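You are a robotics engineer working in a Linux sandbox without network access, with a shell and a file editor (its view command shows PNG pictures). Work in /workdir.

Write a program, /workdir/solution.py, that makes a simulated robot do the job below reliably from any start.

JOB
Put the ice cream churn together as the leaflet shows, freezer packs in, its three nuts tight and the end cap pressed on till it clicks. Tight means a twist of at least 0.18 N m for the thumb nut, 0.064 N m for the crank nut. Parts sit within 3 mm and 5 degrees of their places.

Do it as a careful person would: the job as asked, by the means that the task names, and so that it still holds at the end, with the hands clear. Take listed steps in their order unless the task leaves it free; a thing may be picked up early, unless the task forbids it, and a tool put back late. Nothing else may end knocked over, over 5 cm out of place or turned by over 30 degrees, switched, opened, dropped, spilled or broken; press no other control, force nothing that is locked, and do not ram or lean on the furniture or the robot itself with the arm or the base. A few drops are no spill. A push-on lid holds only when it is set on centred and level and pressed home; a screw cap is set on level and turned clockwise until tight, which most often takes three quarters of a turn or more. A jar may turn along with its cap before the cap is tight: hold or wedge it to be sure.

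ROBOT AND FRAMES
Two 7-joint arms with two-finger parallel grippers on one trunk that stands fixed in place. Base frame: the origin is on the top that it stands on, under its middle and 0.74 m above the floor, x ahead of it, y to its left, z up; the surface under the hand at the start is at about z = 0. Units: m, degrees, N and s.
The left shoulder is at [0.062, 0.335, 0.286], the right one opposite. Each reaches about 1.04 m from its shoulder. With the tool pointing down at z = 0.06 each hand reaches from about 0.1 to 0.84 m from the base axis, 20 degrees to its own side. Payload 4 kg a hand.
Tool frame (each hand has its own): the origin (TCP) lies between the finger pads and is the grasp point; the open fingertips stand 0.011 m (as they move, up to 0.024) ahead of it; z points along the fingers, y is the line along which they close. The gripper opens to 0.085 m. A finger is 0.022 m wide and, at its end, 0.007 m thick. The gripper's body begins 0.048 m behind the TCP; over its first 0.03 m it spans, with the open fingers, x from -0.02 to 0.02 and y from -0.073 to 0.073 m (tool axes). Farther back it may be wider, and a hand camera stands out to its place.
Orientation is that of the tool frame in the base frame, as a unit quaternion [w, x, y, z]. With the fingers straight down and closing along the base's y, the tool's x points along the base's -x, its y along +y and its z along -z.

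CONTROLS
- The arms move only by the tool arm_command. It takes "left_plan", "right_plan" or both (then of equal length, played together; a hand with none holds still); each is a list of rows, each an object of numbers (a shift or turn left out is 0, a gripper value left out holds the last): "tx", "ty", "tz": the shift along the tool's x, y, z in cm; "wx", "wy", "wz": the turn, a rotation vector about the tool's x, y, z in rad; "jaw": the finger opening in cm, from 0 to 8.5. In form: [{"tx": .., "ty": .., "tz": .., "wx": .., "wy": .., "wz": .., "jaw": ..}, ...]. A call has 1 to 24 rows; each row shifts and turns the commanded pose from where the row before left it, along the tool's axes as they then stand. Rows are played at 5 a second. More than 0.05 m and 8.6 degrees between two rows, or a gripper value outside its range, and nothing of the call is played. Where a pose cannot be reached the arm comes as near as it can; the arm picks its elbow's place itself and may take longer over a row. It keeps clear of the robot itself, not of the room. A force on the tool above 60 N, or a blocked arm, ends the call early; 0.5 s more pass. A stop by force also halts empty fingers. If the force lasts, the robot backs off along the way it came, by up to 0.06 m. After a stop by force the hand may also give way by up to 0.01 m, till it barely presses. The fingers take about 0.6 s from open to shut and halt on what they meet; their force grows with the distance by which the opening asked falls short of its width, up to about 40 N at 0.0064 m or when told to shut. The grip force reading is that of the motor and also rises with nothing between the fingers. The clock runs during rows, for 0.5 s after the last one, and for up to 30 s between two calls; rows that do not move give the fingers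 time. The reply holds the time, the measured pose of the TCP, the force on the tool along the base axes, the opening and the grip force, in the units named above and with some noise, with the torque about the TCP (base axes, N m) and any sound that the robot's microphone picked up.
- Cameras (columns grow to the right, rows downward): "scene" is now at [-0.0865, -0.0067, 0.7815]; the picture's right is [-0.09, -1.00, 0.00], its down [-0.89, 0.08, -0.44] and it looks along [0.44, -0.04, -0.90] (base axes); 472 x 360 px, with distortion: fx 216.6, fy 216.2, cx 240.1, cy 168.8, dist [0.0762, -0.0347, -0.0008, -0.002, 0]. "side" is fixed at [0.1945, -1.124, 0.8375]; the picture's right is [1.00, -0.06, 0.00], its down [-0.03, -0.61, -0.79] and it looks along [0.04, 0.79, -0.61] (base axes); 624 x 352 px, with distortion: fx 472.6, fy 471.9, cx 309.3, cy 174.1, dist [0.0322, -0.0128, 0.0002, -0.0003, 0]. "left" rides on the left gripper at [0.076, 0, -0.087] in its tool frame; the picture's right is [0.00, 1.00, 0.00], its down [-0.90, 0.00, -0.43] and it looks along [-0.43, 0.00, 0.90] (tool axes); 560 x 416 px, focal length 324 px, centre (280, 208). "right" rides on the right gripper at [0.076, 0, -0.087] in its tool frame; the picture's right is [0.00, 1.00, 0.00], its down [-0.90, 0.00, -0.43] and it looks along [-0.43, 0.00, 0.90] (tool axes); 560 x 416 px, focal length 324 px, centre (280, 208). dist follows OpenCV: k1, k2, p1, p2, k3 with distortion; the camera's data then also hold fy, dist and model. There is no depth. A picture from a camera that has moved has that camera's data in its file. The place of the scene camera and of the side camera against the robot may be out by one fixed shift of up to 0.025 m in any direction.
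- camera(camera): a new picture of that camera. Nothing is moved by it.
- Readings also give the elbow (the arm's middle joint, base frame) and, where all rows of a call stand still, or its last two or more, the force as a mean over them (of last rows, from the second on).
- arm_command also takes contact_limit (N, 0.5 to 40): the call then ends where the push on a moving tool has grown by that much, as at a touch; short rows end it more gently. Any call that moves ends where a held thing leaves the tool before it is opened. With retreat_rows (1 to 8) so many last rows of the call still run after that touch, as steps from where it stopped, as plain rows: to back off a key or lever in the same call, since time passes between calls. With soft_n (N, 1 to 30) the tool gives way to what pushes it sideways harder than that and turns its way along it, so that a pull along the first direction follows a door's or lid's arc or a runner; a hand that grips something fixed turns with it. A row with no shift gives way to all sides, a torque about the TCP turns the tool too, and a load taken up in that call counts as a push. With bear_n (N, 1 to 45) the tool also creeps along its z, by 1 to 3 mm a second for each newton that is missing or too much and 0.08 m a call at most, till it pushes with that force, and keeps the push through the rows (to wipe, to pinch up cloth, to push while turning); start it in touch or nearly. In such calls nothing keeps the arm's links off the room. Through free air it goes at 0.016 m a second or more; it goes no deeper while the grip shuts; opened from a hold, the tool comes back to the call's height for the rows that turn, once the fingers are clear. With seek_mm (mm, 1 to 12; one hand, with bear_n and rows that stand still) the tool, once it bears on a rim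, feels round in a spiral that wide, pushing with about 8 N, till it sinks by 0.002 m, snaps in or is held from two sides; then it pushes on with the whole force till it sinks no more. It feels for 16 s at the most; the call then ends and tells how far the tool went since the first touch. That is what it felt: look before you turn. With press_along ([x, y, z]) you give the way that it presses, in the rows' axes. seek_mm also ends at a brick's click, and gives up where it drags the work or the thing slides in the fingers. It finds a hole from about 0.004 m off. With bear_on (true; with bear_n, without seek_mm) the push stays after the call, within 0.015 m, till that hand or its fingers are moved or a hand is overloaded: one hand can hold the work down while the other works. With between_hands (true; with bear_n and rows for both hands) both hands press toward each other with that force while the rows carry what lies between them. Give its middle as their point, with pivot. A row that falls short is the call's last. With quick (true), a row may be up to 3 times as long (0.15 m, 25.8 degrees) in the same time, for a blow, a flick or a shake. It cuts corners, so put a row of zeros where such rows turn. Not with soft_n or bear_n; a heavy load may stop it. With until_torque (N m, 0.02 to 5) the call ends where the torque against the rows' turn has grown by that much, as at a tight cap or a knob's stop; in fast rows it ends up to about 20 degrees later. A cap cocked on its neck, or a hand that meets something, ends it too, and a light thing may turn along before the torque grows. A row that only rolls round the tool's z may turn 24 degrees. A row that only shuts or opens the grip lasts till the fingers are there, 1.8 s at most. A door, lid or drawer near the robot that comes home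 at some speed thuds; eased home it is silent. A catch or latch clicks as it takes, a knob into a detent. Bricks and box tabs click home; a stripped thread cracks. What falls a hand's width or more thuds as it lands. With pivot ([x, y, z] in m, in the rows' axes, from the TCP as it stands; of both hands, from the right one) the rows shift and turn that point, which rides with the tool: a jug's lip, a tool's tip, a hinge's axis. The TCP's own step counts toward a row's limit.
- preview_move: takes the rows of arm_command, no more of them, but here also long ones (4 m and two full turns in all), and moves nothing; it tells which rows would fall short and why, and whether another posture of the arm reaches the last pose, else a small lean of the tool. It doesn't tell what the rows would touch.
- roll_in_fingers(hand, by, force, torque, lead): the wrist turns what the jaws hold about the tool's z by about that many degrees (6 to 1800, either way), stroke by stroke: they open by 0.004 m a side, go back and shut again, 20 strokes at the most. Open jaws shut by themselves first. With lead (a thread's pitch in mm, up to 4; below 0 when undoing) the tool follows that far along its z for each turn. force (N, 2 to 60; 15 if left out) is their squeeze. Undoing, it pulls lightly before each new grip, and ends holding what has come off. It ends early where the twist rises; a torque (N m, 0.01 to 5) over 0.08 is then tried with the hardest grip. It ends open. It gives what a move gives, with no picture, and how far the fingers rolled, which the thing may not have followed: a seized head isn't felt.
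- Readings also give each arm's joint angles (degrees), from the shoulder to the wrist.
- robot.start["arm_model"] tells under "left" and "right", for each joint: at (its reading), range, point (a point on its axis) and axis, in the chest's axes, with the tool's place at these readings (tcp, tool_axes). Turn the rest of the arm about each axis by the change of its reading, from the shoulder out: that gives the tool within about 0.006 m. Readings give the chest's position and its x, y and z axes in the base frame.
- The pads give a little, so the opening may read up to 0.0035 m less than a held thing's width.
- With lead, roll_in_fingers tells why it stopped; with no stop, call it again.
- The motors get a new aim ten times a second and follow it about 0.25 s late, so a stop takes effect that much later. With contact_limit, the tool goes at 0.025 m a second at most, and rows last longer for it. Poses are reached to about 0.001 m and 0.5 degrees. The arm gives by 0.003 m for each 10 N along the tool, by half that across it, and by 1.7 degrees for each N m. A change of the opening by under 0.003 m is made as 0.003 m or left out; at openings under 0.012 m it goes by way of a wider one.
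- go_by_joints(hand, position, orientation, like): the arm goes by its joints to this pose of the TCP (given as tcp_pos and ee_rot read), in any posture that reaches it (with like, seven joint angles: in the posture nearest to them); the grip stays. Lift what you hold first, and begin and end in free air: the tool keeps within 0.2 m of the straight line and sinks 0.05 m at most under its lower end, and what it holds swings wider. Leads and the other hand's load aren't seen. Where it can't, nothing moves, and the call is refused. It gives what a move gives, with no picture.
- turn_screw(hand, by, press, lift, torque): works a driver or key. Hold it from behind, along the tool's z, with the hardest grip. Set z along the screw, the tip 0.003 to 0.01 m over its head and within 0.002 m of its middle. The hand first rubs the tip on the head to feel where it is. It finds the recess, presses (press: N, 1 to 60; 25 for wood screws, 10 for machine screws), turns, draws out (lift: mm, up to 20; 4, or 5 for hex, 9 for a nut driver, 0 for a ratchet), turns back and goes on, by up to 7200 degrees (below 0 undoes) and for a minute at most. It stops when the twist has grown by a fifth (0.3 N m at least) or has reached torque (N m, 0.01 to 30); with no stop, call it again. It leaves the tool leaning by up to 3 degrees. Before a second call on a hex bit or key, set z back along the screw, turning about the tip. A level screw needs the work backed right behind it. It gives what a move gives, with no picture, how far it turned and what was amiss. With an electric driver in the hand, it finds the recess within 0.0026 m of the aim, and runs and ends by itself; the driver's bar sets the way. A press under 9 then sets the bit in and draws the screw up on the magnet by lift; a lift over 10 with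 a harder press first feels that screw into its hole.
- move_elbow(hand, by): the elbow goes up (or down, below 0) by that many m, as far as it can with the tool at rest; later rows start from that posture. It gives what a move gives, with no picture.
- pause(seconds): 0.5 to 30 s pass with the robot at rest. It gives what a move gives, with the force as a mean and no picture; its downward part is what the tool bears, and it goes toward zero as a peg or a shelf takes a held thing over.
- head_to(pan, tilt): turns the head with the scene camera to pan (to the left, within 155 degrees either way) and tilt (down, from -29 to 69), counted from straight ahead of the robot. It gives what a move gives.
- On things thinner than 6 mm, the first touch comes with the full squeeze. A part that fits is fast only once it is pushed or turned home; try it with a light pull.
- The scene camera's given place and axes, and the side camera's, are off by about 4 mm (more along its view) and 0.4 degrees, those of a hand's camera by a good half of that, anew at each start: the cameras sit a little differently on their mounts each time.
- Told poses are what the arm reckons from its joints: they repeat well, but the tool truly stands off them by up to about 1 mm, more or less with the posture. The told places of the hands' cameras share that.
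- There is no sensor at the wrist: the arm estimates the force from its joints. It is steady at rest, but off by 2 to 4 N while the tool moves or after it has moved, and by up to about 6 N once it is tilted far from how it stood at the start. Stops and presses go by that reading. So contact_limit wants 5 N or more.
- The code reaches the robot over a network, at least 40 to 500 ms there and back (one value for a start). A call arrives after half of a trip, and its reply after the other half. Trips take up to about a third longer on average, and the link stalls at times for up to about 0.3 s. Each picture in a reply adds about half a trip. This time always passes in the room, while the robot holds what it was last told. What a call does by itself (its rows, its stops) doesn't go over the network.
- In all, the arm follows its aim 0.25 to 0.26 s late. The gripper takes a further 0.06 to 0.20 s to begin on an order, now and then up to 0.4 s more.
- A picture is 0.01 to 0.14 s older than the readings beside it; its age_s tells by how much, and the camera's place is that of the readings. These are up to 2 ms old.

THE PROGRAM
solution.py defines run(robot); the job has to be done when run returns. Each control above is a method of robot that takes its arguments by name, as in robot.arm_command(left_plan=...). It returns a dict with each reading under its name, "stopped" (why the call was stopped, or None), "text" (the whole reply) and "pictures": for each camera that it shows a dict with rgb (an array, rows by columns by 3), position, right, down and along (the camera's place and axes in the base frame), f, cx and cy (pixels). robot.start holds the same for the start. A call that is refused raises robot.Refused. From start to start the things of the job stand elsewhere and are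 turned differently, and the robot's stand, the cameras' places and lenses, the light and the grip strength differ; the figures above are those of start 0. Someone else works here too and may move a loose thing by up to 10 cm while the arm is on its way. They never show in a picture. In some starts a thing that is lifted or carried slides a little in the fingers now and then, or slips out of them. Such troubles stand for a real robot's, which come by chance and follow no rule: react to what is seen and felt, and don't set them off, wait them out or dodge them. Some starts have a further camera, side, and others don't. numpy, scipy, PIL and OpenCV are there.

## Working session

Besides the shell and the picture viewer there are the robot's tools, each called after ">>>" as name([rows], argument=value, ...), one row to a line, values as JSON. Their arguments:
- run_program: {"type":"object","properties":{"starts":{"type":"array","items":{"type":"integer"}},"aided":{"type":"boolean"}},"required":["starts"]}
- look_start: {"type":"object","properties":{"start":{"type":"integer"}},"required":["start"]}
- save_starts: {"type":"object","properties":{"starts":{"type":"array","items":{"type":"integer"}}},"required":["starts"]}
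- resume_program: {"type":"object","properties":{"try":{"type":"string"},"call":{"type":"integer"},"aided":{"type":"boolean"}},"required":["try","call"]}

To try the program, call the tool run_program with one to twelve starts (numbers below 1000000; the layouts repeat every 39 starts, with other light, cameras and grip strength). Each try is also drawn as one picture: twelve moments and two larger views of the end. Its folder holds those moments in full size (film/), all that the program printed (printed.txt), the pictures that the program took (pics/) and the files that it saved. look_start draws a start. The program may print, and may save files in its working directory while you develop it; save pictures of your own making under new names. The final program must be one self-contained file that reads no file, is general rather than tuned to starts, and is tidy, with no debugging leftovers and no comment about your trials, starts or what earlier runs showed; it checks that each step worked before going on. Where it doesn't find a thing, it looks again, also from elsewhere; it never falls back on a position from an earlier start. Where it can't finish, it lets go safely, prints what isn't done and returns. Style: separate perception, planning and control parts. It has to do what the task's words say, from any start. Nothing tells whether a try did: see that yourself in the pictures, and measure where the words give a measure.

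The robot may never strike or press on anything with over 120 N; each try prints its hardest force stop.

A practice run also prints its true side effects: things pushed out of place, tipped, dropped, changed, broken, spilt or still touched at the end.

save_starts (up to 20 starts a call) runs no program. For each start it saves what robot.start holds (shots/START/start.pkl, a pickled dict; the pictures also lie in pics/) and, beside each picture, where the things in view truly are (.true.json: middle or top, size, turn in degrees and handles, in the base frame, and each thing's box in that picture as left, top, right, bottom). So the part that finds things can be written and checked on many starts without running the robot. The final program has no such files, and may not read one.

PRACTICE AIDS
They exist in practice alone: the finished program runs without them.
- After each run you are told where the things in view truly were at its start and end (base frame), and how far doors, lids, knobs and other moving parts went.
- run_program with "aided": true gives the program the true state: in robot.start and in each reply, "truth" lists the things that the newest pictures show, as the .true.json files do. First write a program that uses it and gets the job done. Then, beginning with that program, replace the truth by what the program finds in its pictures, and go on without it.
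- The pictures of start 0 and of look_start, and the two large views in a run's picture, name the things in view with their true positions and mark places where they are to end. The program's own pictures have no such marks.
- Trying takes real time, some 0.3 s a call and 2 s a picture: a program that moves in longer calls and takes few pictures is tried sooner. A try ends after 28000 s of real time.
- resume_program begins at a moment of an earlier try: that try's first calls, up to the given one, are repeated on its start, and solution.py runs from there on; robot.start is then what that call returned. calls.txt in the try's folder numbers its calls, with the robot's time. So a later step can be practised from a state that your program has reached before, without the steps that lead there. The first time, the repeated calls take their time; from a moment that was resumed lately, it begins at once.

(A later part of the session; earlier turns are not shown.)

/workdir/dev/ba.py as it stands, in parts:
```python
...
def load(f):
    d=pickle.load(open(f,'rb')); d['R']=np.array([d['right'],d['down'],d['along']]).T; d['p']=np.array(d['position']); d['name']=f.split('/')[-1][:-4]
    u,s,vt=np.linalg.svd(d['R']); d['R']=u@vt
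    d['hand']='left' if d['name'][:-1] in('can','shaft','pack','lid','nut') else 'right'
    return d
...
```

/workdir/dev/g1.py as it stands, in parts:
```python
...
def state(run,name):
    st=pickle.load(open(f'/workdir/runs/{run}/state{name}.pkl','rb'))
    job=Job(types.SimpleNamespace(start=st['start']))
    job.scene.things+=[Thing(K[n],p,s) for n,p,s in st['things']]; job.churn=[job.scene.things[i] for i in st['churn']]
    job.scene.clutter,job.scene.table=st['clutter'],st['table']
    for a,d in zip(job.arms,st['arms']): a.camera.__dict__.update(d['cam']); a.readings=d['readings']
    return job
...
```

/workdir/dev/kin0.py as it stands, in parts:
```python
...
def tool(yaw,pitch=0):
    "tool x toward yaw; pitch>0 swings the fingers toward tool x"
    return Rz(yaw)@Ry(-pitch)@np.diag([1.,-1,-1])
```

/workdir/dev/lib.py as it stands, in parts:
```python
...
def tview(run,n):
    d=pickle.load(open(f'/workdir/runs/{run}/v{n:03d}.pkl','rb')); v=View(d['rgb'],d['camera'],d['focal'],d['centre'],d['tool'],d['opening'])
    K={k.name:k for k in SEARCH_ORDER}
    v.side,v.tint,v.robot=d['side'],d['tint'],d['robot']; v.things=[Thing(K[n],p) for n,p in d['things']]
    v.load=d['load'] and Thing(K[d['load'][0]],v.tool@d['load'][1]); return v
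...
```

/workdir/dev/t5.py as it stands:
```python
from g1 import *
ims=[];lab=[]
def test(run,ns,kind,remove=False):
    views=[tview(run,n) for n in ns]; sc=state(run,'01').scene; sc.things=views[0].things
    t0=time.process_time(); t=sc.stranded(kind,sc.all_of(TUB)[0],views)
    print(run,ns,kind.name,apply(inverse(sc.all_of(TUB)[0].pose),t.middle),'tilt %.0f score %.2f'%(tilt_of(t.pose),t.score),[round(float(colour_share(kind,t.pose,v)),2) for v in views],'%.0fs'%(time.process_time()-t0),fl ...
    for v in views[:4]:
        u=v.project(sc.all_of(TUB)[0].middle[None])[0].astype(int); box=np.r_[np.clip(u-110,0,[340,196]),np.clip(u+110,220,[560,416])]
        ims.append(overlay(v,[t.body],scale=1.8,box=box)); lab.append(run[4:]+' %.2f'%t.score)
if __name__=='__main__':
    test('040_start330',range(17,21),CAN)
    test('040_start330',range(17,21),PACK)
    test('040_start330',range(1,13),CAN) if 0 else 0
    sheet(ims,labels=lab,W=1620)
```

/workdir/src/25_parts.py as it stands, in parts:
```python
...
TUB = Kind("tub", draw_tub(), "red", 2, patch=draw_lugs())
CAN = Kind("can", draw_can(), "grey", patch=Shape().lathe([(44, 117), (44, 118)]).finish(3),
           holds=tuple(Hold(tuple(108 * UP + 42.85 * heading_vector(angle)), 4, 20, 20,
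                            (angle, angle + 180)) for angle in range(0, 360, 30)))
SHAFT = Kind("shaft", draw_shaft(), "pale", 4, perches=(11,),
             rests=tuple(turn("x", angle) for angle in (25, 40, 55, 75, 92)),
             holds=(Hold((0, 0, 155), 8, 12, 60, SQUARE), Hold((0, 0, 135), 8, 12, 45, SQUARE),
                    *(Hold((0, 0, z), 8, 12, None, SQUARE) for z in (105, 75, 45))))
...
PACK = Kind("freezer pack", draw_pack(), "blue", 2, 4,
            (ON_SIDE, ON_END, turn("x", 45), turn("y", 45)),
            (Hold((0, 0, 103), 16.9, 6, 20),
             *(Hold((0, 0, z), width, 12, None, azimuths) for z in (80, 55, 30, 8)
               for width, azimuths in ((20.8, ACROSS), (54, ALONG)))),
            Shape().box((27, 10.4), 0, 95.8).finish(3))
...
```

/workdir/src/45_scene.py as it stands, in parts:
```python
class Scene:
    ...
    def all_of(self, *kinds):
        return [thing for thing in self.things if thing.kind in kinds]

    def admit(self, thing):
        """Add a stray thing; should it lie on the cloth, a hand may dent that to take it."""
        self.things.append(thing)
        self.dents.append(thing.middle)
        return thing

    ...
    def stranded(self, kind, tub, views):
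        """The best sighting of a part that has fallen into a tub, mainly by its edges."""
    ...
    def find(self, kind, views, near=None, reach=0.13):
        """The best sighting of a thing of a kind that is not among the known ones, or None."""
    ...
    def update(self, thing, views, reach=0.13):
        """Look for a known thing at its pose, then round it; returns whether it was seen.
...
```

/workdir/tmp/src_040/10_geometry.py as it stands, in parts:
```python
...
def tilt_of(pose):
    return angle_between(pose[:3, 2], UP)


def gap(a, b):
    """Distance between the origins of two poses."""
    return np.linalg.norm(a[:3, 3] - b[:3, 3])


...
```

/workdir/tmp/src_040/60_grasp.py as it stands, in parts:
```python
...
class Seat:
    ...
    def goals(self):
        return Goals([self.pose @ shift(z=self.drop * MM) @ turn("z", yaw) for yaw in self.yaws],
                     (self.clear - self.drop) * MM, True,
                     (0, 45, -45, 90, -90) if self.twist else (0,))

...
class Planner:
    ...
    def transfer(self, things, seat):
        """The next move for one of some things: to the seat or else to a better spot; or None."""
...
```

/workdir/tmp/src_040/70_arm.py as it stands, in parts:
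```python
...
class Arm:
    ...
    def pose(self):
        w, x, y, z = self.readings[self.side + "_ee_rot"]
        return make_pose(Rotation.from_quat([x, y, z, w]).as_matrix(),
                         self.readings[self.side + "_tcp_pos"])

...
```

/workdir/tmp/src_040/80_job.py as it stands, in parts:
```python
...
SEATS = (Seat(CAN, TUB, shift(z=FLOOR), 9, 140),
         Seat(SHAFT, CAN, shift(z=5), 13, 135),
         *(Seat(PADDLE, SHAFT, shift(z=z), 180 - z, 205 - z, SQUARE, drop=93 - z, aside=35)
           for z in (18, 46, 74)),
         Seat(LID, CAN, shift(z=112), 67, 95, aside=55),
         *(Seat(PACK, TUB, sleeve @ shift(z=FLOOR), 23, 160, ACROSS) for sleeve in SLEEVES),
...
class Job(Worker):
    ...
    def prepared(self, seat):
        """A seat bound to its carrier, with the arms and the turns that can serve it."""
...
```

View /workdir/tmp/m.png

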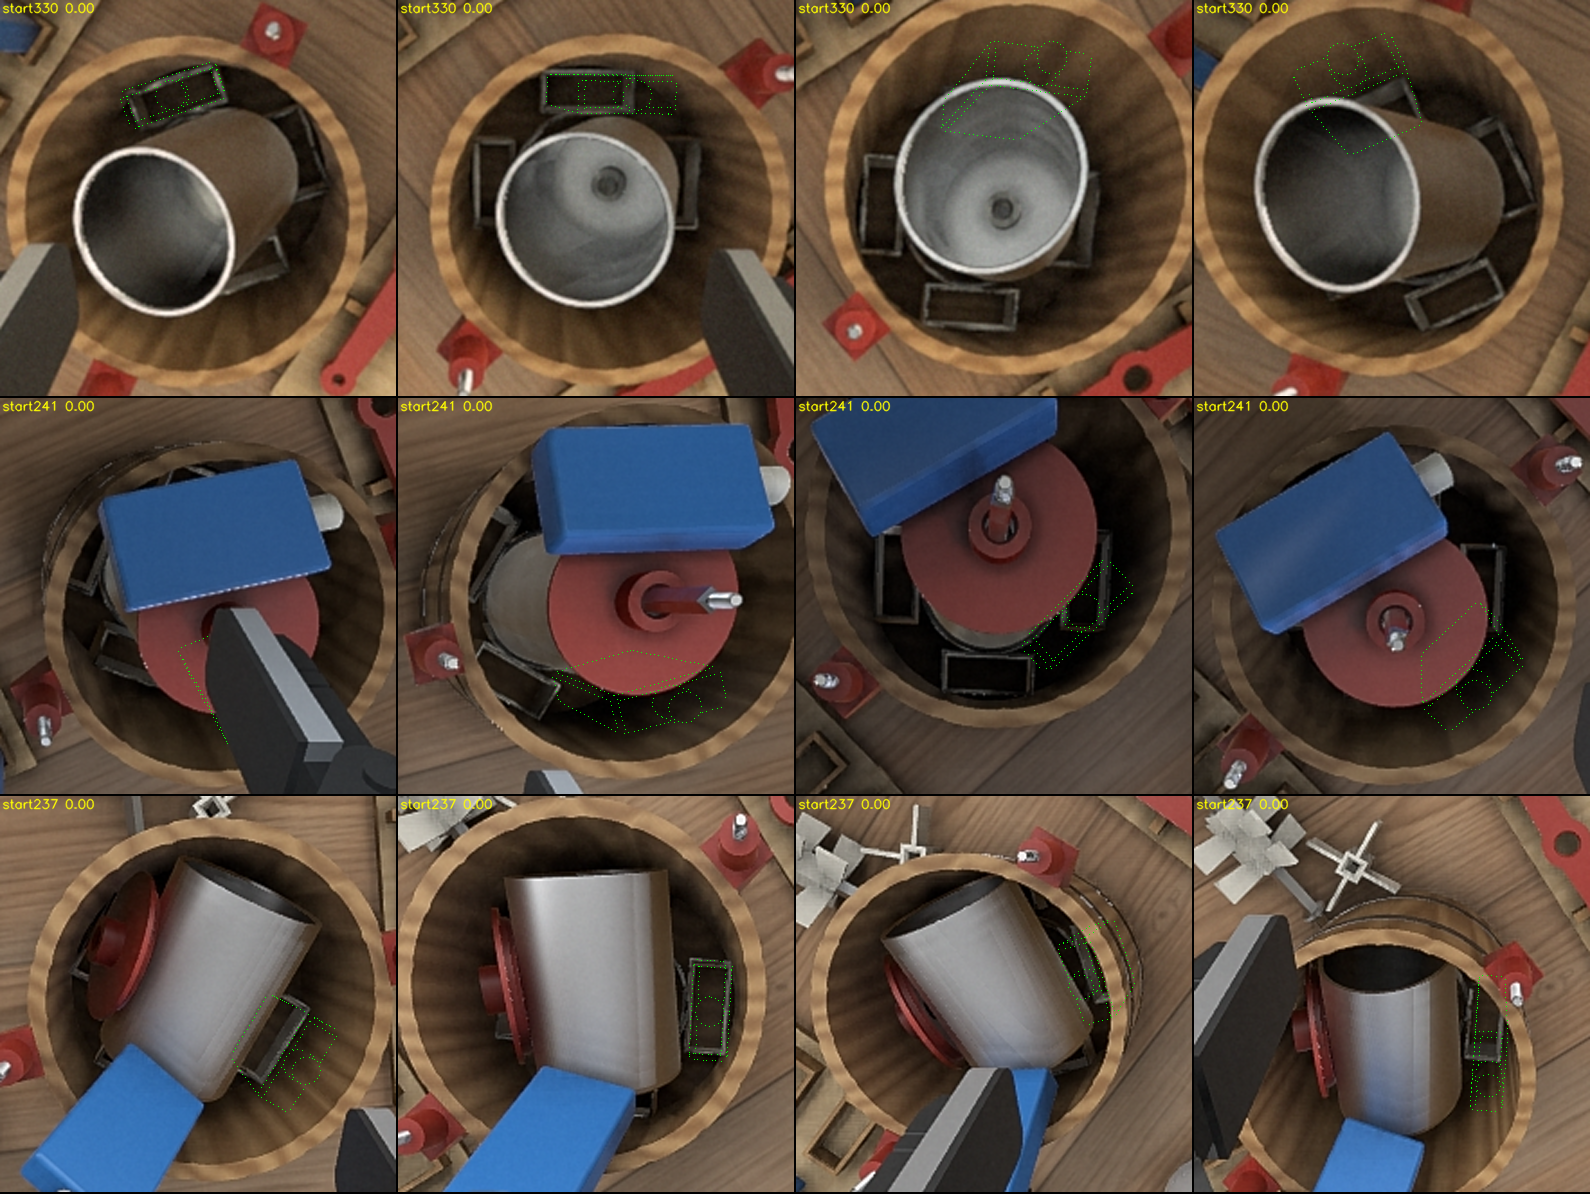

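```bash
cd /workdir/dev; export OMP_NUM_THREADS=1 OPENBLAS_NUM_THREADS=1
sed -n 160,211p ../src/25_parts.py
cat > t5c.py <<'E'
from t5 import *
for run in ('040_start330','040_start331','040_start326','039_start315','039_start318'):
    job=state(run,'01'); views=[]
    for n in range(1,40):
        v=tview(run,n)
        if v.things: break
        v.tint=job.arms[v.side=='right'].camera.tint; views.append(v)
    sc=job.scene
    for k in (CAN,PACK,SHAFT):
        t=sc.stranded(k,sc.all_of(TUB)[0],views); print(run,k.name,'%.2f'%t.score,end='; ')
    print()
run='040_start330'
views=[tview(run,n) for n in range(17,21)]; job=state(run,'01'); sc=job.scene
sc.things.remove(sc.all_of(CAN)[0])
t=sc.find(CAN,views,sc.all_of(TUB)[0].middle*[1,1,0],0.25); print(t.score,tilt_of(t.pose)); sc.admit(t)
seat=job.prepared(SEATS[0])
t0=time.process_time(); tr=job.planner.transfer([t],seat); print(time.process_time()-t0)
print(tr and (tr.pick.arm.side,tr.pick.hold,tr.goals.final,tilt_of(tr.pick.tool),tr.pick.opening,tr.pick.tool[:3,3]))
p=t.pose.copy()
for vs in (views[:1],views[1:2],views[2:4]):
    t.pose=p; print(sc.update(t,vs),t.score,gap(t.pose,p),tilt_of(t.pose))
E
python t5c.py
```

```text
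    @property
    def compact(self):
        """Whether it is so small and squat that its outline is much the same from all sides."""
        return self.shape.radius < 0.02


ON_SIDE, ON_END, OVER = turn("x", 90), turn("y", 90), turn("x", 180)
TUMBLED = (turn("x", 25), turn("x", 52), ON_SIDE, OVER)
SQUARE, ACROSS, ALONG = (0, 90, 180, 270), (90, 270), (0, 180)

TUB = Kind("tub", draw_tub(), "red", 2, patch=draw_lugs())
CAN = Kind("can", draw_can(), "grey", patch=Shape().lathe([(44, 117), (44, 118)]).finish(3),
           holds=tuple(Hold(tuple(108 * UP + 42.85 * heading_vector(angle)), 4, 20, 20,
                            (angle, angle + 180)) for angle in range(0, 360, 30)))
SHAFT = Kind("shaft", draw_shaft(), "pale", 4, perches=(11,),
             rests=tuple(turn("x", angle) for angle in (25, 40, 55, 75, 92)),
             holds=(Hold((0, 0, 155), 8, 12, 60, SQUARE), Hold((0, 0, 135), 8, 12, 45, SQUARE),
                    *(Hold((0, 0, z), 8, 12, None, SQUARE) for z in (105, 75, 45))))
PADDLE = Kind("paddle", draw_paddle(), "pale", 4, 3, (OVER,),
              (Hold((0, 0, 24), 18, 3.5, 20, SQUARE),))
LID = Kind("lid", draw_lid(), "red", rests=tuple(turn("x", angle) for angle in (30, 52, 75, 160)),
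           holds=(Hold((0, 0, 16), 28, 5.5, 20),))
PACK = Kind("freezer pack", draw_pack(), "blue", 2, 4,
            (ON_SIDE, ON_END, turn("x", 45), turn("y", 45)),
            (Hold((0, 0, 103), 16.9, 6, 20),
             *(Hold((0, 0, z), width, 12, None, azimuths) for z in (80, 55, 30, 8)
               for width, azimuths in ((20.8, ACROSS), (54, ALONG)))),
            Shape().box((27, 10.4), 0, 95.8).finish(3))
BRIDGE = Kind("bridge", draw_bridge(), "red", 2, rests=(turn("x", 45), ON_SIDE), perches=(18,),
              holds=(Hold((0, 0, 4), 38, 7, 38, ACROSS),
                     *(Hold((x, 0, 4), 24, 7, None, ACROSS) for x in (38, -38))))
THUMB_NUT = Kind("thumb nut", draw_collar(3.7, 8.1, 4, 12.8, 14), "yellow", 0, 2,
                 (*TUMBLED, turn("x", 130)), (Hold((0, 0, 9), 26, 6, 0),))
BUSHING = Kind("bushing", draw_collar(6, 9, 8.2, 14, 18), "pale", 0, 1, TUMBLED,
               (Hold((0, 0, 13.5), 28, 4, 30),))
CRANK = Kind("crank", draw_crank(), "pale", 1,
             rests=(*(turn("x", angle) for angle in (20, -20, 92, -92)), ON_END),
             holds=(Hold((0, 0, 9), 22.4, 6.5, 30, ACROSS), Hold((70, 0, 36), 7.8, 12)))
GRIP = Kind("crank grip", draw_grip(), "brown", rests=(ON_SIDE,),
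            holds=(Hold((0, 0, 27), 23.4, 11, 60), Hold((0, 0, 38), 22.6, 4),
                   Hold((0, 0, 8), 22.6, 18)))
CRANK_NUT = Kind("crank nut", draw_dome(3, 12.6, 13.2, 10.75, 17.3), "green", 0, 1, TUMBLED,
                 (Hold((0, 0, 8), 25.6, 5, 0),))
CAP = Kind("end cap", draw_dome(3, 8.82, 11, 5.96, 14.2), "black", 0, 1, TUMBLED,
           (Hold((0, 0, 7), 18.1, 4.5, 0),
            *(Hold((0, 0, 5), 18.1, depth) for depth in (8, 10, 18))))
PACK_BOARD = Kind("pack board", draw_pack_board(), "plywood", 1, loose=False)
BRIDGE_BOARD = Kind("bridge board", draw_bridge_board(), "plywood", 1, loose=False)
LEAFLET = Kind("leaflet", draw_leaflet(), "print", 2, loose=False)
BOARDS = (PACK_BOARD, BRIDGE_BOARD)
SEARCH_ORDER = (TUB, LEAFLET, PACK_BOARD, BRIDGE_BOARD, CAN, PACK, LID, BRIDGE, SHAFT, THUMB_NUT,
                CRANK_NUT, PADDLE, CRANK, BUSHING, GRIP, CAP)
040_start330 can 0.36; 040_start330 freezer pack 0.00; 040_start330 shaft 0.34; 
040_start331 can 0.35; 040_start331 freezer pack 0.00; 040_start331 shaft 0.42; 
040_start326 can 0.38; 040_start326 freezer pack 0.00; 040_start326 shaft 0.43; 
039_start315 can 0.38; 039_start315 freezer pack 0.00; 039_start315 shaft 0.50; 
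039_start318 can 0.35; 039_start318 freezer pack 0.00; 039_start318 shaft 0.36; 
0.7512943737442577 17.414638604753836Traceback (most recent call last):
  File "/workdir/dev/t5c.py", line 16, in <module>
    seat=job.prepared(SEATS[0])
  File "/workdir/src/80_job.py", line 57, in prepared
    raise Trouble(f"the place of the {seat.kind.name} is out of reach")
lib.Trouble: the place of the can is out of reach
```

```bash
cd /workdir/dev; export OMP_NUM_THREADS=1 OPENBLAS_NUM_THREADS=1; cat mk2.sh; sed -n 1,200p mock.py | tail -60; cat x_drop.py
```

```text
#!/bin/bash
# mock on all layouts in two processes
cd /workdir/dev; export OMP_NUM_THREADS=1 OPENBLAS_NUM_THREADS=1
python mock.py "$@" $(seq 0 2 38) > ../tmp/ma.txt 2>&1 &
python mock.py "$@" $(seq 1 2 35) > ../tmp/mb.txt 2>&1; wait
sort -n -s -k1,1 ../tmp/ma.txt ../tmp/mb.txt | cut -c1-260
@wrapm(Planner,'transfer')
def _(old,self,things,seat):
    t0=time.process_time(); t=old(self,things,seat); dt=time.process_time()-t0; W.slow=max(W.slow,dt)
    say('plan',*([t.pick.arm.side,f3(t.thing.middle),'tilt',round(tilt_of(t.thing.pose)),'pitch',t.pick.pitch,'hold',t.pick.hold and t.thing.kind.holds.index(t.pick.hold),f'cost {t.cost:.1f}','final' if t.goals.final else f'to {f3(t.goal[:3,3])} tilt {tilt_of(t.goal):.0f}'] if t else ['NONE']),f'{dt:.1f}s'); return t
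@wrapm(Worker,'put_down')
def _(old,self,arm,goal): W.relays+=1; old(self,arm,goal)
@wrapm(Worker,'push')
def _(old,self,tr):
    t=W.free=min(W.things,key=lambda t:gap(t.pose,tr.thing.pose)); t.pose=self.scene.settle(t.kind.shape,tr.goal); W.pushing=True; say('DROP push',f3(tr.goal[:3,3]-tr.thing.pose[:3,3]))
    if t.kind is BRIDGE: t.pose=self.scene.settle(t.kind.shape,raised(levelled(t.pose),0.01))
    try: return old(self,tr)
    finally: W.free=None
_i=Exception.__init__
def _t(self,*a): _i(self,*a); say('TROUBLE',*a)
Trouble.__init__=_t
def make(n):
    global W
    W=World(n); W.pick=None; W.inserting=False; W.built=[]; W.slow=0; W.relays=0; job=W.job=Job(W)
    job.scene.things+=[Thing(t.kind,t.pose.copy(),0.8) for t in W.things]; job.scene.clutter,job.scene.table=SC[n]['clutter'],SC[n]['table']; job.churn=job.scene.all_of(TUB)
    for a in job.arms: W.put(a.side,a.parking,a.parking_joints); a.camera.tint=0
    for a in job.arms: a.readings=dict(W.read)
    return job
def force(job,seat):
    seat=replace(seat,parent=job.built(seat.carrier)); W.held.clear()
    loose=[t for t in W.things if t.kind is seat.kind and t not in W.built]; t=W.dropped if W.dropped in loose else max(loose,key=lambda t:tilt_of(t.pose))
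    t.pose=seat.place(np.eye(4)); th=Thing(t.kind,t.pose.copy()); job.churn.append(th)
    job.scene.things[:]=job.churn+[Thing(o.kind,o.pose.copy()) for o in W.things if all(gap(o.pose,c.pose)>1e-6 or o.kind is not c.kind for c in job.churn)]
    for a in job.arms: a.load=a.lost=None; W.put(a.side,a.parking,a.parking_joints)
    for a in job.arms: a.readings=dict(W.read)
def trial(n):
    job=make(n); t0=time.process_time(); bad=0
    for i,seat in enumerate(SEATS):
        W.log=[]; W.hits={}; W.drops=[]; W.dropped=None; W.slow=0; W.relays=0; fail=None; c0=W.calls
        if V: print('==',seat.kind.name)
        if 'k' in OPT and seat.kind.name.replace(' ','') not in OPT['k'].split(','): force(job,seat)
        else:
            try: job.persist(partial(job.install_next,len(job.churn)+1),int(OPT.get('t',4)))
            except (Trouble,Failure) as e: fail=str(e)
            except Exception: fail=traceback.format_exc()
            tr=[l for l in W.log if l.startswith('TROUBLE') and 'slipped' not in l]
            if fail or W.hits or W.slow>15 or W.relays>2 or tr:
                print(n,seat.kind.name,'FAIL '+fail if fail else 'ok',[l for l in W.log if l.startswith('DROP')],list(dict.fromkeys(l for l in W.log if l.startswith(('HIT','ROW','NOT'))))[:3],list(dict.fromkeys(l[8:] for l in tr if l[8:]!=fail))[:2],f'relays {W.relays} slow {W.slow:.0f}',flush=True)
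                pickle.dump(dict(n=n,step=i,things=[(t.kind.name,t.pose) for t in job.scene.things],churn=[job.scene.things.index(t) for t in job.churn],read=W.read,log=W.log,load=[a.load and (a.load.thing.kind.name,a.load.thing.kind.holds.index(a.load.hold),a.load.in_hand) for a in job.arms]),open(f'/workdir/tmp/mock/{SEED}_{n}_{i}.pkl','wb'))
            if fail: force(job,seat); bad+=1
        W.built=[t for t in W.things if any(t.kind is c.kind and gap(t.pose,c.pose)<0.012 for c in job.churn)]
        for t in W.built: t.pose=min(job.churn,key=lambda c:gap(t.pose,c.pose)+(c.kind is not t.kind)).pose.copy()
    try: job.withdraw()
    except Trouble as e: print(n,'withdraw',e)
    return bad,time.process_time()-t0
def case(name):
    d=pickle.load(open(f'/workdir/tmp/mock/{name}.pkl','rb')); job=make(d['n'])
    job.scene.things[:]=[Thing(K[k],p) for k,p in d['things']]; job.churn=[job.scene.things[i] for i in d['churn']]; W.things=[Thing(t.kind,t.pose.copy()) for t in job.scene.things]; W.read=d['read']
    W.built=[W.things[i] for i in d['churn']]
    for a,l in zip(job.arms,d['load']):
        a.readings=dict(W.read)
        if l: a.load=Load(Thing(K[l[0]],a.pose@l[2]),K[l[0]].holds[l[1]],l[2]); t=Thing(K[l[0]],a.part); W.things.append(t); W.held[a.side]=(t,l[2])
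    job.log=d['log']; job.step=d['step']; return job
if __name__=='__main__':
    os.makedirs('/workdir/tmp/mock',exist_ok=True); R=[trial(n) for n in [int(a) for a in sys.argv[1:] if a[0]!='-']]
    print('fails',sum(r[0] for r in R),'of',len(R),'runs; cpu',[round(r[1]) for r in R])

# ---- practice only: let parts fall on their way, to exercise the recovery
import random
RNG = random.Random(time.time()); DROPS = {}; ARMED = [False]; STEP = [0]; PDROP, NDROP = 0.75, 2
@wrapm(Worker, 'grip')
def _(old, self, thing, pick):
    old(self, thing, pick); STEP[0] = len(self.churn)
    ARMED[0] = RNG.random() < {CAN: 0, SHAFT: 0, PADDLE: 0.2, BRIDGE: 0.3, PACK: 0.45}.get(thing.kind, 0.7) and DROPS.get(STEP[0], 0) < (1 if thing.kind in (PACK, PADDLE, CAN, SHAFT, BRIDGE) else NDROP) and not self.scene.in_rack(thing)
@wrapm(Worker, 'check_load')
def _(old, self, arm, view):
    ARMED[0] = False; return old(self, arm, view)
@wrapm(Arm, 'swing_to')
def _(old, self, joints):
    if not (self.load and ARMED[0]): return old(self, joints)
    ARMED[0] = False; DROPS[STEP[0]] = DROPS.get(STEP[0], 0) + 1
    old(self, self.joints + RNG.uniform(0.05, 0.6) * (joints - self.joints))
    load = self.load; load.thing.pose = self.part; self.lost, self.load = load.thing, None
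    note('  DROP', load.thing.kind.name, load.thing.middle / MM, 'tilt', tilt_of(load.thing.pose))
    self.set_jaw(self.opening + 0.005)
    raise Trouble('let fall')
@wrapm(Job, 'screw')
def _(old, self, arm, seat, nut): arm.roll(360, seat.twist)
def _assemble(self):
    if not self.churn: self.persist(self.begin, 2)
    while len(self.churn) <= len(SEATS):
        n = len(self.churn); seat = SEATS[n - 1]; bad = 0
        for attempt in range(14):
            try: self.recover(); self.install_next(n + 1); break
            except Trouble as e:
                bad += 3 if 'nowhere' in str(e) else 1.5 if 'cannot be gripped' in str(e) else 0.5 * ('let fall' not in str(e))
                if bad >= 3: break
            except Failure: break
        if len(self.churn) == n:
            note('  GIVEN UP', seat.kind.name); print('given up', n, seat.kind.name)
            if seat.kind in (CAN, SHAFT, BRIDGE, CRANK) or any(a.load for a in self.arms): raise Failure('carrier lost')
            for a in self.arms: a.lost = None
            t = Thing(seat.kind, replace(seat, parent=self.built(seat.carrier)).pose); self.churn.append(t); self.scene.things.append(t)
Job.assemble = _assemble
```

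```bash
cd /workdir/dev; export OMP_NUM_THREADS=1 OPENBLAS_NUM_THREADS=1
cat > /tmp/q.py <<'E'
import pickle,glob,collections
d=collections.defaultdict(list)
for f in glob.glob('/workdir/runs/0[34]*/state01.pkl'):
    try: st=pickle.load(open(f,'rb'))
    except Exception as e: continue
    for n,p,s in st['things']: d[n].append(round(float(s),2))
for n in d: print(n,len(d[n]),sorted(d[n])[:8])
E
python /tmp/q.py; cat ../src/60_grasp.py
```

```text
tub 84 [0.7, 0.71, 0.71, 0.73, 0.73, 0.73, 0.73, 0.74]
leaflet 84 [0.75, 0.79, 0.8, 0.8, 0.81, 0.81, 0.81, 0.81]
pack board 84 [0.56, 0.57, 0.58, 0.59, 0.59, 0.59, 0.59, 0.59]
bridge board 84 [0.69, 0.69, 0.71, 0.71, 0.71, 0.72, 0.72, 0.72]
can 84 [0.76, 0.79, 0.8, 0.81, 0.81, 0.82, 0.82, 0.82]
freezer pack 336 [0.48, 0.5, 0.51, 0.51, 0.51, 0.51, 0.51, 0.52]
lid 84 [0.8, 0.83, 0.84, 0.84, 0.85, 0.85, 0.86, 0.86]
bridge 84 [0.6, 0.63, 0.64, 0.64, 0.64, 0.64, 0.65, 0.65]
shaft 84 [0.57, 0.57, 0.6, 0.6, 0.6, 0.61, 0.61, 0.62]
thumb nut 168 [0.75, 0.75, 0.76, 0.77, 0.78, 0.78, 0.79, 0.79]
crank nut 84 [0.75, 0.75, 0.75, 0.75, 0.75, 0.75, 0.76, 0.76]
paddle 252 [0.68, 0.7, 0.71, 0.71, 0.72, 0.73, 0.73, 0.73]
crank 84 [0.68, 0.73, 0.74, 0.74, 0.74, 0.75, 0.75, 0.76]
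bushing 84 [0.76, 0.77, 0.77, 0.78, 0.8, 0.8, 0.81, 0.81]
end cap 84 [0.62, 0.63, 0.65, 0.66, 0.66, 0.66, 0.67, 0.68]
crank grip 84 [0.5, 0.52, 0.53, 0.54, 0.54, 0.54, 0.54, 0.55]


# ======================================================================================
# Planning: where to grip a part and how to bring it to its place
# ======================================================================================

PITCHES = tuple(side * pitch for pitch in (0, 10, 20, 30, 38, 45, 52, 60, 75, 90, 105, 120, 128,
                                           135, 142, 150, 165, 180) for side in (1, -1))[1:-1]
STANDOFF = 0.07


@lru_cache(maxsize=None)
def grasp_pose(hold, azimuth, pitch):
    """The tool in a part's frame, set so that the pads' lowest corner is at the hold's depth.

    With a pitch beyond 90 degrees the hand comes from the part's lower end.
    """
    side, point = 1 if pitch >= 0 else -1, np.array(hold.point) * MM
    if abs(pitch) > 90:
        over = nudge(np.r_[0, 0, 0, np.pi * heading_vector(azimuth)])
        return shift(*point) @ over @ shift(*-point) @ grasp_pose(hold, azimuth, pitch - 180 * side)
    corner = shift(-side * 11 * MM, 0, fingertip(hold.width * MM))
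    aside = -side * (11 - abs(pitch) * 19 / 90) * heading_vector(azimuth + 90)
    point = point + (aside - hold.depth * UP) * MM
    return shift(*point) @ pointing(azimuth + 90, pitch) @ inverse(corner)


def squared(thing):
    """A thing's pose, with the y of a round one made level."""
    if thing.kind.turns or tilt_of(thing.pose) < 1:
        return thing.pose
    return thing.pose @ turn("z", bearing(thing.pose[2, :2]))


def crowding(room):
    return (max(0.012 - room, 0) / 0.004) ** 2


def cheapest(options):
    return min(filter(None, options), key=lambda option: option.cost, default=None)


@dataclass
class Pick:
    """A way for an arm to grip a part that lies at a pose or, without a hold, to push it."""

    arm: object
    hold: Hold
    pitch: float
    part: np.ndarray
    tool: np.ndarray
    opening: float = 0.0
    cost: float = 0.0

    @property
    def in_hand(self):
        return inverse(self.tool) @ self.part

    @property
    def final(self):
        return self.hold.slant is not None and abs(self.pitch) <= self.hold.slant

    @property
    def bite(self):
        """How far the pads reach past the point of the hold: downward, and along the fingers."""
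        corners = np.array([(x * 11 * MM, 0, fingertip(self.hold.width * MM)) for x in (1, -1)])
        beyond = apply(self.tool, corners) - apply(self.part, np.array(self.hold.point) * MM)
        return np.array([-beyond[:, 2].min(), beyond[0] @ self.tool[:3, 2]])

    @property
    def standoff(self):
        return self.tool @ shift(z=-STANDOFF)


@dataclass
class Goals:
    """Poses to which a part may be brought from rise above; final if they are in the churn.

    The hand has to be free to roll by each of the rolls there. Where the fingers would meet the
    table first, the part may be let fall by up to fall.
    """

    poses: list
    rise: float = 0.05
    final: bool = False
    rolls: tuple = (0,)
    fall: float = 0.0


@dataclass
class Transfer:
    """A pick of a thing and the pose, one of some goals, to which it brings the thing."""

    thing: Thing
    pick: Pick
    goals: Goals
    goal: np.ndarray
    cost: float


@dataclass
class Seat:
    """The place of a part on the one that carries it; heights are in mm above that place.

    The part meets the first thing at entry, is clear of the churn at clear and is let go at drop.
    yaws are the turns about z that fit, aside is how far the hand stands back to see the seat
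    and twist is the torque to which a nut is tightened.
    """

    kind: Kind
    carrier: Kind
    offset: np.ndarray
    entry: float
    clear: float
    yaws: tuple = tuple(range(0, 360, 15))
    drop: float = 0.0
    aside: float = 0.0
    twist: float = 0.0
    parent: Thing = None
    arms: tuple = ()

    @property
    def pose(self):
        return self.parent.pose @ metres(self.offset)

    @property
    def fastened(self):
        return bool(self.twist) or self.kind is CAP

    @property
    def goals(self):
        return Goals([self.pose @ shift(z=self.drop * MM) @ turn("z", yaw) for yaw in self.yaws],
                     (self.clear - self.drop) * MM, True,
                     (0, 45, -45, 90, -90) if self.twist else (0,))

    def nearest(self, pose):
        """The place of release that takes the least turn from a pose of the part."""
        goals = self.goals.poses
        if self.kind.turns:
            return max(goals, key=lambda goal: goal[:3, 0] @ pose[:3, 0])
        upright = swing(pose[:3, 2], goals[0][:3, 2]) @ pose
        return make_pose(upright[:3, :3], goals[0][:3, 3])

    def place(self, pose):
        """Where a part comes to rest that is let go in about a pose."""
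        return self.nearest(pose) @ shift(z=-self.drop * MM)

    def height(self, pose):
        return pose[2, 3] - self.pose[2, 3]


class Planner:
    """Chooses arms, grasps and routes in a scene."""

    GOOD = 12

    def __init__(self, scene, arms):
        self.scene, self.arms, self.failures = scene, arms, []

    def other(self, arm):
        return self.arms[arm is self.arms[0]]

    def avoid(self, arm, tool):
        """Make a pose that did not work dearer for an arm."""
        self.failures.append((arm, tool))

    def space(self, arm, focus=None, without=(), posture=None, extra=()):
        """What surrounds an arm, with the other one parked or in a given posture."""
        other = self.other(arm)
        hulls = other.hulls(other.parking_joints if posture is None else posture)
        fixtures = [*MAST, scattered(MAST[1]), arm.hulls()[0], *hulls[:3], *extra,
                    *(scattered(hull, 40) for hull in hulls[3:])]
        things = [thing for thing in self.scene.things if thing not in without]
        return Space(self.scene, things, fixtures, other.kinematics.shoulder, focus)

    def route(self, arm, target, least=0.0, most=Router.TOP):
        """A way for an arm that rises by least at both ends, and by most at its start."""
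        space = self.space(arm, posture=self.other(arm).joints)
        router = Router(space, arm.kinematics, arm.opening, arm.burden)
        return router.route(arm.joints, target, least, most)

    def headroom(self, arm, height):
        """How far an arm can go straight up toward a height over where it is."""
        router = Router(self.space(arm), arm.kinematics, arm.opening, None)
        column = router.rises(arm.joints)
        return min(column[-1][0] - column[0][0], height)

    def reach_cost(self, arm, space, poses):
        """The cost of an arm's postures along straight moves through poses, or None."""
        postures = [arm.kinematics.solve(pose) for pose in poses]
        if any(joints is None for joints in postures) or np.ptp(postures, axis=0).max() > 60:
            return None
        room = min(space.arm_room(arm.kinematics, joints) for joints in postures)
        if room < 0.008:
            return None
        travel = abs(postures[0] - arm.joints) @ [2, 1, 0, 1, 1, 1, 0.5] / 500
        failures = sum(who is arm and gap(tool, poses[0]) < 0.015
                       and np.trace(tool[:3, :3].T @ poses[0][:3, :3]) > 2.92
                       for who, tool in self.failures)
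        strain = max(map(arm.kinematics.strain, postures))
        return 2 * strain + crowding(room / 3) + travel + 7 * failures if failures < 3 else None

    def picks(self, thing, arms, final):
        """The ways to grip a thing, cheapest first; with final, only those fit for assembly.

        Either end of the crank grip may serve as its top.
        """
        part, picks = squared(thing), []
        own, ends, caught = apply(part, thing.kind.shape.fine), [part], self.scene.in_rack(thing)
        if thing.kind is GRIP:
            ends.append(centred(thing.kind.shape, part @ turn("y", 180), thing.middle))
        for arm, part in itertools.product(arms, ends):
            space = self.space(arm, apply(part, np.array(thing.kind.holds[0].point) * MM), [thing])
            for hold in thing.kind.holds:
                lever = part[:2, :3] @ (np.array(hold.point) * MM - thing.kind.shape.centre)
                sag = (thing.kind is PACK) * np.linalg.norm(lever) / 0.008
                is_round = not (thing.kind.turns or any(hold.point[:2]))
                for azimuth, pitch in itertools.product(hold.azimuths, PITCHES):
                    spin = (azimuth - 90) * is_round
                    spun = part @ turn("z", spin)
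                    tool = spun @ grasp_pose(hold, azimuth - spin, pitch)
                    pick = Pick(arm, hold, pitch, spun, tool)
                    if (pick.final or not final) and self._make_room(pick, space, own, caught):
                        pick.cost += sag
                        picks.append(pick)
        return sorted(picks, key=lambda pick: pick.cost)

    def _make_room(self, pick, space, own, caught):
        """Raise a pick clear of the floor and choose its opening; False if it cannot be made.

        A thing that is caught in a rack is pinched by what stands out of it.
        """
        hold, slope = pick.hold, 180 - tilt_of(pick.tool)
        if slope > 62 or abs(pick.tool[2, 1]) > 0.45:
            return False
        cost = self.reach_cost(pick.arm, space, [pick.tool, pick.standoff, raised(pick.tool, 0.06)])
        if cost is None:
            return False
        shut, wide = (hand_solid(round(hold.width + extra)) for extra in (0, 14))
        lift = max(1.2 * MM - min(space.floor_room(hand, pick.tool) for hand in (shut, wide)), 0)
        if caught:
            lift = max((RACK_TOP + 1.7) * MM - lowest(shut, pick.tool), lift)
        pick.tool = raised(pick.tool, lift)
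        if (pick.bite / MM < ((-3.5, -3.5) if caught else (2, 0.5))).any():
            return False
        way = [pick.tool @ shift(z=-back) for back in (0, 0.02, 0.045, STANDOFF)]
        options = []
        for extra in (14, 8):
            opening = (hold.width + extra) * MM
            room = min(space.hand_room(pose, opening) for pose in [*way, raised(pick.tool, 0.04)])
            options.append((crowding(room) + (extra < 10), room, opening))
            if room > 0.008:
                break
        crowd, room, pick.opening = min(options)
        lean = min(abs(pick.pitch), 90) / 12 + (slope / 40) ** 2
        pick.cost = cost + crowd + min(lift / (2.5 * MM), 3) + lean
        return room > 1.5 * MM and hand_solid(round(hold.width + 8)).distance(pick.tool, own) > 0

    def best_goal(self, arm, space, in_hand, width, goals):
        """The cheapest of the goals for a held part, as (cost, pose), or None."""
        options = []
        for index, goal in enumerate(goals.poses):
            tool = goal @ inverse(in_hand)
            if tilt_of(tool) > 115:
                cost = self.reach_cost(arm, space, [tool, raised(tool, goals.rise)])
                if cost is not None:
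                    roll = abs(arm.kinematics.solve(tool)[6]) + max(goals.rolls)
                    flat_view = goals.final * max(120 - tilt_of(tool @ arm.camera.mount), 0)
                    options.append((cost + max(roll - 160, 0) / 10 + flat_view / 2, index, tool))
        best, opening = None, width + 7 * MM
        for cost, index, tool in sorted(options):
            if best and cost > best[0]:
                break
            fall = max(0.5 * MM - space.floor_room(hand_solid(round(width / MM)), tool), 0)
            if fall > goals.fall:
                continue
            tool = raised(tool, fall)
            low = min(space.hand_room(tool @ turn("z", roll), opening) for roll in goals.rolls)
            high = min(space.hand_room(raised(tool, up), opening) for up in (0.008, 0.025, 0.05))
            cost += crowding(high) / 2 + fall / MM
            if min(low, high) > 1.2 * MM and (not best or cost < best[0]):
                best = cost, raised(goals.poses[index], fall)
        return best

    def _best_transfer(self, thing, picks, goals):
        focus = apply(goals.poses[0], np.array(thing.kind.holds[0].point) * MM)
        spaces = {arm: self.space(arm, focus, [thing]) for arm in self.arms}
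        best = None
        for pick in picks:
            if best and pick.cost > best.cost - 1:
                break
            found = self.best_goal(pick.arm, spaces[pick.arm], pick.in_hand, pick.hold.width * MM,
                                   goals)
            if found and (not best or pick.cost + found[0] < best.cost):
                best = Transfer(thing, pick, goals, found[1], pick.cost + found[0])
        return best

    def finishers(self, seat):
        """The arms that could fit a part into its seat."""
        hold = seat.kind.holds[0]
        focus = apply(seat.pose, np.array(hold.point) * MM)
        grasps = [inverse(grasp_pose(hold, hold.azimuths[0], pitch))
                  for pitch in PITCHES if abs(pitch) <= hold.slant]
        spaces = {arm: self.space(arm, focus) for arm in seat.arms or self.arms}
        return tuple(arm for arm, space in spaces.items() if any(
            self.best_goal(arm, space, grasp, hold.width * MM, seat.goals) for grasp in grasps))

    def direct(self, thing, seat):
        """The best transfer of a thing straight to its seat, or None."""
        return self._best_transfer(thing, self.picks(thing, seat.arms, True), seat.goals)

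    def free_spots(self, thing, givers, takers):
        """Level places with room for a thing, in easy reach of a giving and of a taking arm."""
        scene, radius = self.scene, thing.kind.shape.radius
        points = self.space(self.arms[0], without=[thing]).points
        tree = cKDTree(points[points[:, 2] < 0.2, :2])
        spots = []
        for x, y in itertools.product(np.arange(0.13, 0.56, 0.02), np.arange(-0.7, 0.71, 0.02)):
            spot = np.array([x, y, 0])
            room = tree.query(spot[:2])[0] - radius
            if room > 0.025 and scene.on_table(spot, radius + 0.05) and scene.is_level(
                    spot, radius + 0.015):
                strain = sum(min(max(abs(np.hypot(*(spot - arm.kinematics.shoulder)[:2]) - 0.46)
                                     - 0.16, 0) for arm in arms) for arms in (givers, takers))
                cost = 40 * max(0.09 - room, 0) + 2 * np.linalg.norm(spot - thing.middle)
                cost += not scene.on_table(spot, 0.14)
                spots.append((cost + 30 * strain, spot + scene.floor(spot) * UP))
        kept = []
        for _, spot in sorted(spots, key=lambda spot: spot[0]):
            if all(np.linalg.norm(spot - other) > 0.06 for other in kept):
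                kept.append(spot)
        return kept[:14]

    @staticmethod
    def goals_at(kind, spot, rest, yaws=range(0, 360, 20), fall=6 * MM):
        """The poses of a part that rests on a spot; a symmetric one may lie either side up."""
        rests = [rest] + [rest @ turn("z", 180)] * bool(kind.turns != 1 and tilt_of(rest) > 1)
        poses = [centred(kind.shape, turn("z", yaw) @ rest, spot) for rest in rests for yaw in yaws]
        return Goals([set_on(kind.shape, pose, spot[2]) for pose in poses], fall=fall)

    def _afterwards(self, transfer, plan, seat):
        """What a plan gives for a thing once it has been transferred."""
        thing = transfer.thing
        before, thing.pose = thing.pose, self.scene.settle(thing.kind.shape, transfer.goal)
        onward = plan(thing, seat)
        thing.pose = before
        return onward

    def stand_up(self, thing, seat):
        """A transfer to a spot on the table from which a thing can go to its seat, or None."""
        picks = [pick for pick in self.picks(thing, self.arms, False) if abs(pick.pitch) < 65]
        if not picks or thing.kind is SHAFT:
            return None
        options = []
        for spot in self.free_spots(thing, {pick.arm for pick in picks}, seat.arms):
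            transfer = self._best_transfer(thing, picks, self.goals_at(thing.kind, spot, np.eye(4)))
            if transfer and (onward := self._afterwards(transfer, self.direct, seat)):
                transfer.cost += onward.cost
                options.append(transfer)
                if len(options) > 2 or transfer.cost < picks[0].cost + 7:
                    break
        return cheapest(options)

    def lay_down(self, thing, seat):
        """A transfer that lays a thing where it can be taken up better, or None."""
        picks = self.picks(thing, self.arms, False)
        if not picks:
            return None
        rest, axis = ON_END, thing.pose[:3, 2]
        if abs(axis[2]) < 0.98:
            rest = swing(axis, unit(axis * [1, 1, 0])) @ make_pose(squared(thing)[:3, :3], 0)
        plan = self.direct if thing.kind is SHAFT else self.stand_up
        for spot in self.free_spots(thing, {pick.arm for pick in picks}, self.arms)[:5]:
            options = [self._best_transfer(thing, picks, self.goals_at(
                thing.kind, spot, rest, (yaw, yaw + 20, yaw + 40))) for yaw in range(0, 360, 60)]
            for transfer in sorted(filter(None, options), key=lambda option: option.cost):
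                if self._afterwards(transfer, plan, seat):
                    return transfer
        return None

    def slides(self, thing):
        """Shifts along the table that are open to a thing, toward most room and broadside first."""
        solid, body = part_solid(thing.kind), apply(thing.pose, thing.kind.shape.coarse)
        points = self.space(self.arms[0], thing.middle, [thing]).points
        tree, column = cKDTree(points), thing.middle + np.outer((0.02, 0.06, 0.11), UP)

        def overlap(slide):
            return max(-solid.distance(shift(*slide) @ thing.pose, points),
                       (self.scene.floor(body + slide) - body[:, 2]).max(), 0)

        options, allowed = [], overlap(np.zeros(3)) + 1.5 * MM
        for way in map(heading_vector, range(0, 360, 15)):
            free = itertools.takewhile(
                lambda slide: overlap(slide) < allowed and self.scene.on_table(
                    thing.middle + slide, 0.03), np.outer(np.arange(5, 61, 5) * MM, way))
            for slide in list(free)[3::4]:
                room = np.minimum(tree.query(column + slide)[0], 0.09).sum()
                options.append((np.ptp(body @ way) / 2 - room, slide))
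        return [slide for _, slide in sorted(options, key=lambda option: option[0])]

    def pusher(self, arm, thing, slide):
        """The cheapest way for an arm to set its shut fingers behind a thing that is to slide."""
        space, shut, way = self.space(arm, thing.middle, [thing]), hand_solid(0), unit(slide)
        own, picks = apply(thing.pose, thing.kind.shape.coarse), []
        centre = apply(thing.pose, thing.kind.shape.centre)
        for heading, pitch in itertools.product(range(0, 360, 30), (0, 20, -20, 40, -40)):
            tool = shift(*centre) @ pointing(bearing(way) + heading, pitch) @ shift(z=-fingertip(0))
            while shut.distance(tool, own) < 5 * MM:
                tool = shift(*-2 * MM * way) @ tool
            path = [shift(*share * slide) @ tool for share in np.linspace(0, 1, 5)]
            lift = max(2 * MM - min(space.floor_room(shut, pose) for pose in path), 0)
            path = [raised(pose, lift) @ shift(z=-back)
                    for back in (0, 0.03, STANDOFF) for pose in path]
            cost = self.reach_cost(arm, space, path[::2])
            room = cost is not None and min(space.hand_room(pose, 0) for pose in path)
            if room > 2 * MM and centre[2] + lift < own[:, 2].max() - 2 * MM:
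                cost += crowding(room) + abs(pitch) / 12 - tool[:3, 0] @ way
                picks.append(Pick(arm, None, pitch, thing.pose, path[0], cost=cost))
        return cheapest(picks)

    def push(self, thing):
        """A transfer that pushes a thing out of a tight spot or off its edge, or None."""
        for slide in self.slides(thing)[:24]:
            if pick := cheapest(self.pusher(arm, thing, slide) for arm in self.arms):
                goal = shift(*slide) @ thing.pose
                return Transfer(thing, pick, Goals([goal]), goal, pick.cost)
        return None

    def _choose(self, things, seat):
        direct = cheapest(self.direct(thing, seat) for thing in things)
        if direct and direct.cost < self.GOOD:
            return direct
        return (cheapest([direct, *(self.stand_up(thing, seat) for thing in things)])
                or cheapest(self.lay_down(thing, seat) for thing in things))

    def _has_routes(self, transfer):
        """Whether the arm can get to all ends of a transfer; one that is shut in is avoided."""
        pick, arm = transfer.pick, transfer.pick.arm
        empty = Router(self.space(arm), arm.kinematics, pick.opening, None)
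        laden = Router(self.space(arm, without=[transfer.thing]), arm.kinematics,
                       pick.hold.width * MM, (transfer.thing.kind, pick.in_hand))
        goal = transfer.goal @ inverse(pick.in_hand)
        for router, tool, start in ((empty, pick.tool, pick.standoff),
                                    (laden, pick.tool, pick.tool),
                                    (laden, goal, raised(goal, transfer.goals.rise))):
            joints = arm.kinematics.solve(start)
            if joints is None or not router.climb(router.rises(joints), 0.002):
                self.avoid(arm, tool)
                return False
        return True

    def transfer(self, things, seat):
        """The next move for one of some things: to the seat or else to a better spot; or None."""
        for _ in range(8):
            transfer = self._choose(things, seat)
            if transfer is None:
                break
            if self._has_routes(transfer):
                return transfer
        return cheapest(map(self.push, things))

    def spot_for_load(self, arm):
        """A pose on the table in which an arm can leave what it holds, or None."""
        load = arm.load
        thing = Thing(load.thing.kind, arm.part)
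        rests = [np.eye(4)] * (thing.kind is not SHAFT) + [ON_SIDE, ON_END, ON_SIDE.T, ON_END.T]
        as_held = make_pose((OVER @ load.in_hand)[:3, :3], 0)
        ways = [*itertools.product((2 * MM, 7 * MM, 20 * MM), rests), (20 * MM, as_held)]
        for (fall, rest), spot in itertools.product(ways, self.free_spots(thing, [arm], [arm])[:6]):
            goals = self.goals_at(thing.kind, spot, rest, fall=fall)
            if found := self.best_goal(arm, self.space(arm, spot), load.in_hand,
                                       load.hold.width * MM, goals):
                return found[1]
        return None

    def steadying(self, turner, crank):
        """How the other arm can hold the grip of a crank at a pose while one arm turns its nut."""
        holder, hold = self.other(turner), GRIP.holds[0]
        heading = bearing(crank[:3, 3] - turner.kinematics.shoulder)
        turning = shift(*crank[:3, 3] + 0.035 * UP) @ pointing(heading)
        strain = self.reach_cost(turner, self.space(turner), [turning, raised(turning, 0.08)])
        if strain is None:
            return None
        posture = turner.kinematics.solve(turning)
        hand = thinned(np.concatenate([scattered(hull, 60) for hull in hand_hulls(0.04)]), 0.015)
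        swept = np.concatenate([apply(turning @ turn("z", roll), hand)
                                for roll in range(0, 360, 12)])
        grip = crank @ metres(CRANK_PIN @ shift(z=8))
        space = self.space(holder, grip[:3, 3], self.scene.all_of(CRANK, GRIP), posture,
                           [thinned(np.r_[swept, swept + 0.03 * UP], 0.008)])
        picks = []
        for offset, slope, side in itertools.product(range(-45, 46, 15), (55, 65, 75, 85), (1, -1)):
            tool = grip @ grasp_pose(hold, offset + 90 * side, slope * side)
            pick = Pick(holder, hold, slope * side, grip, tool, (hold.width + 14) * MM)
            way = [tool, pick.standoff, raised(pick.standoff, 0.06)]
            cost = self.reach_cost(holder, space, way)
            room = cost is not None and min(space.hand_room(pose, pick.opening) for pose in way[:2])
            if room > 0.008:
                pick.cost = strain + cost + crowding(room / 2) + (offset / 30) ** 2
                picks.append(pick)
        return cheapest(picks)

    def crank_costs(self, hub, yaws):
        """For turns of a crank about its hub, the cost of holding it while its nut is tightened."""
        holds = [cheapest(self.steadying(arm, hub @ turn("z", yaw)) for arm in self.arms)
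                 for yaw in yaws]
        return {yaw: hold.cost if hold else np.inf for yaw, hold in zip(yaws, holds)}
```

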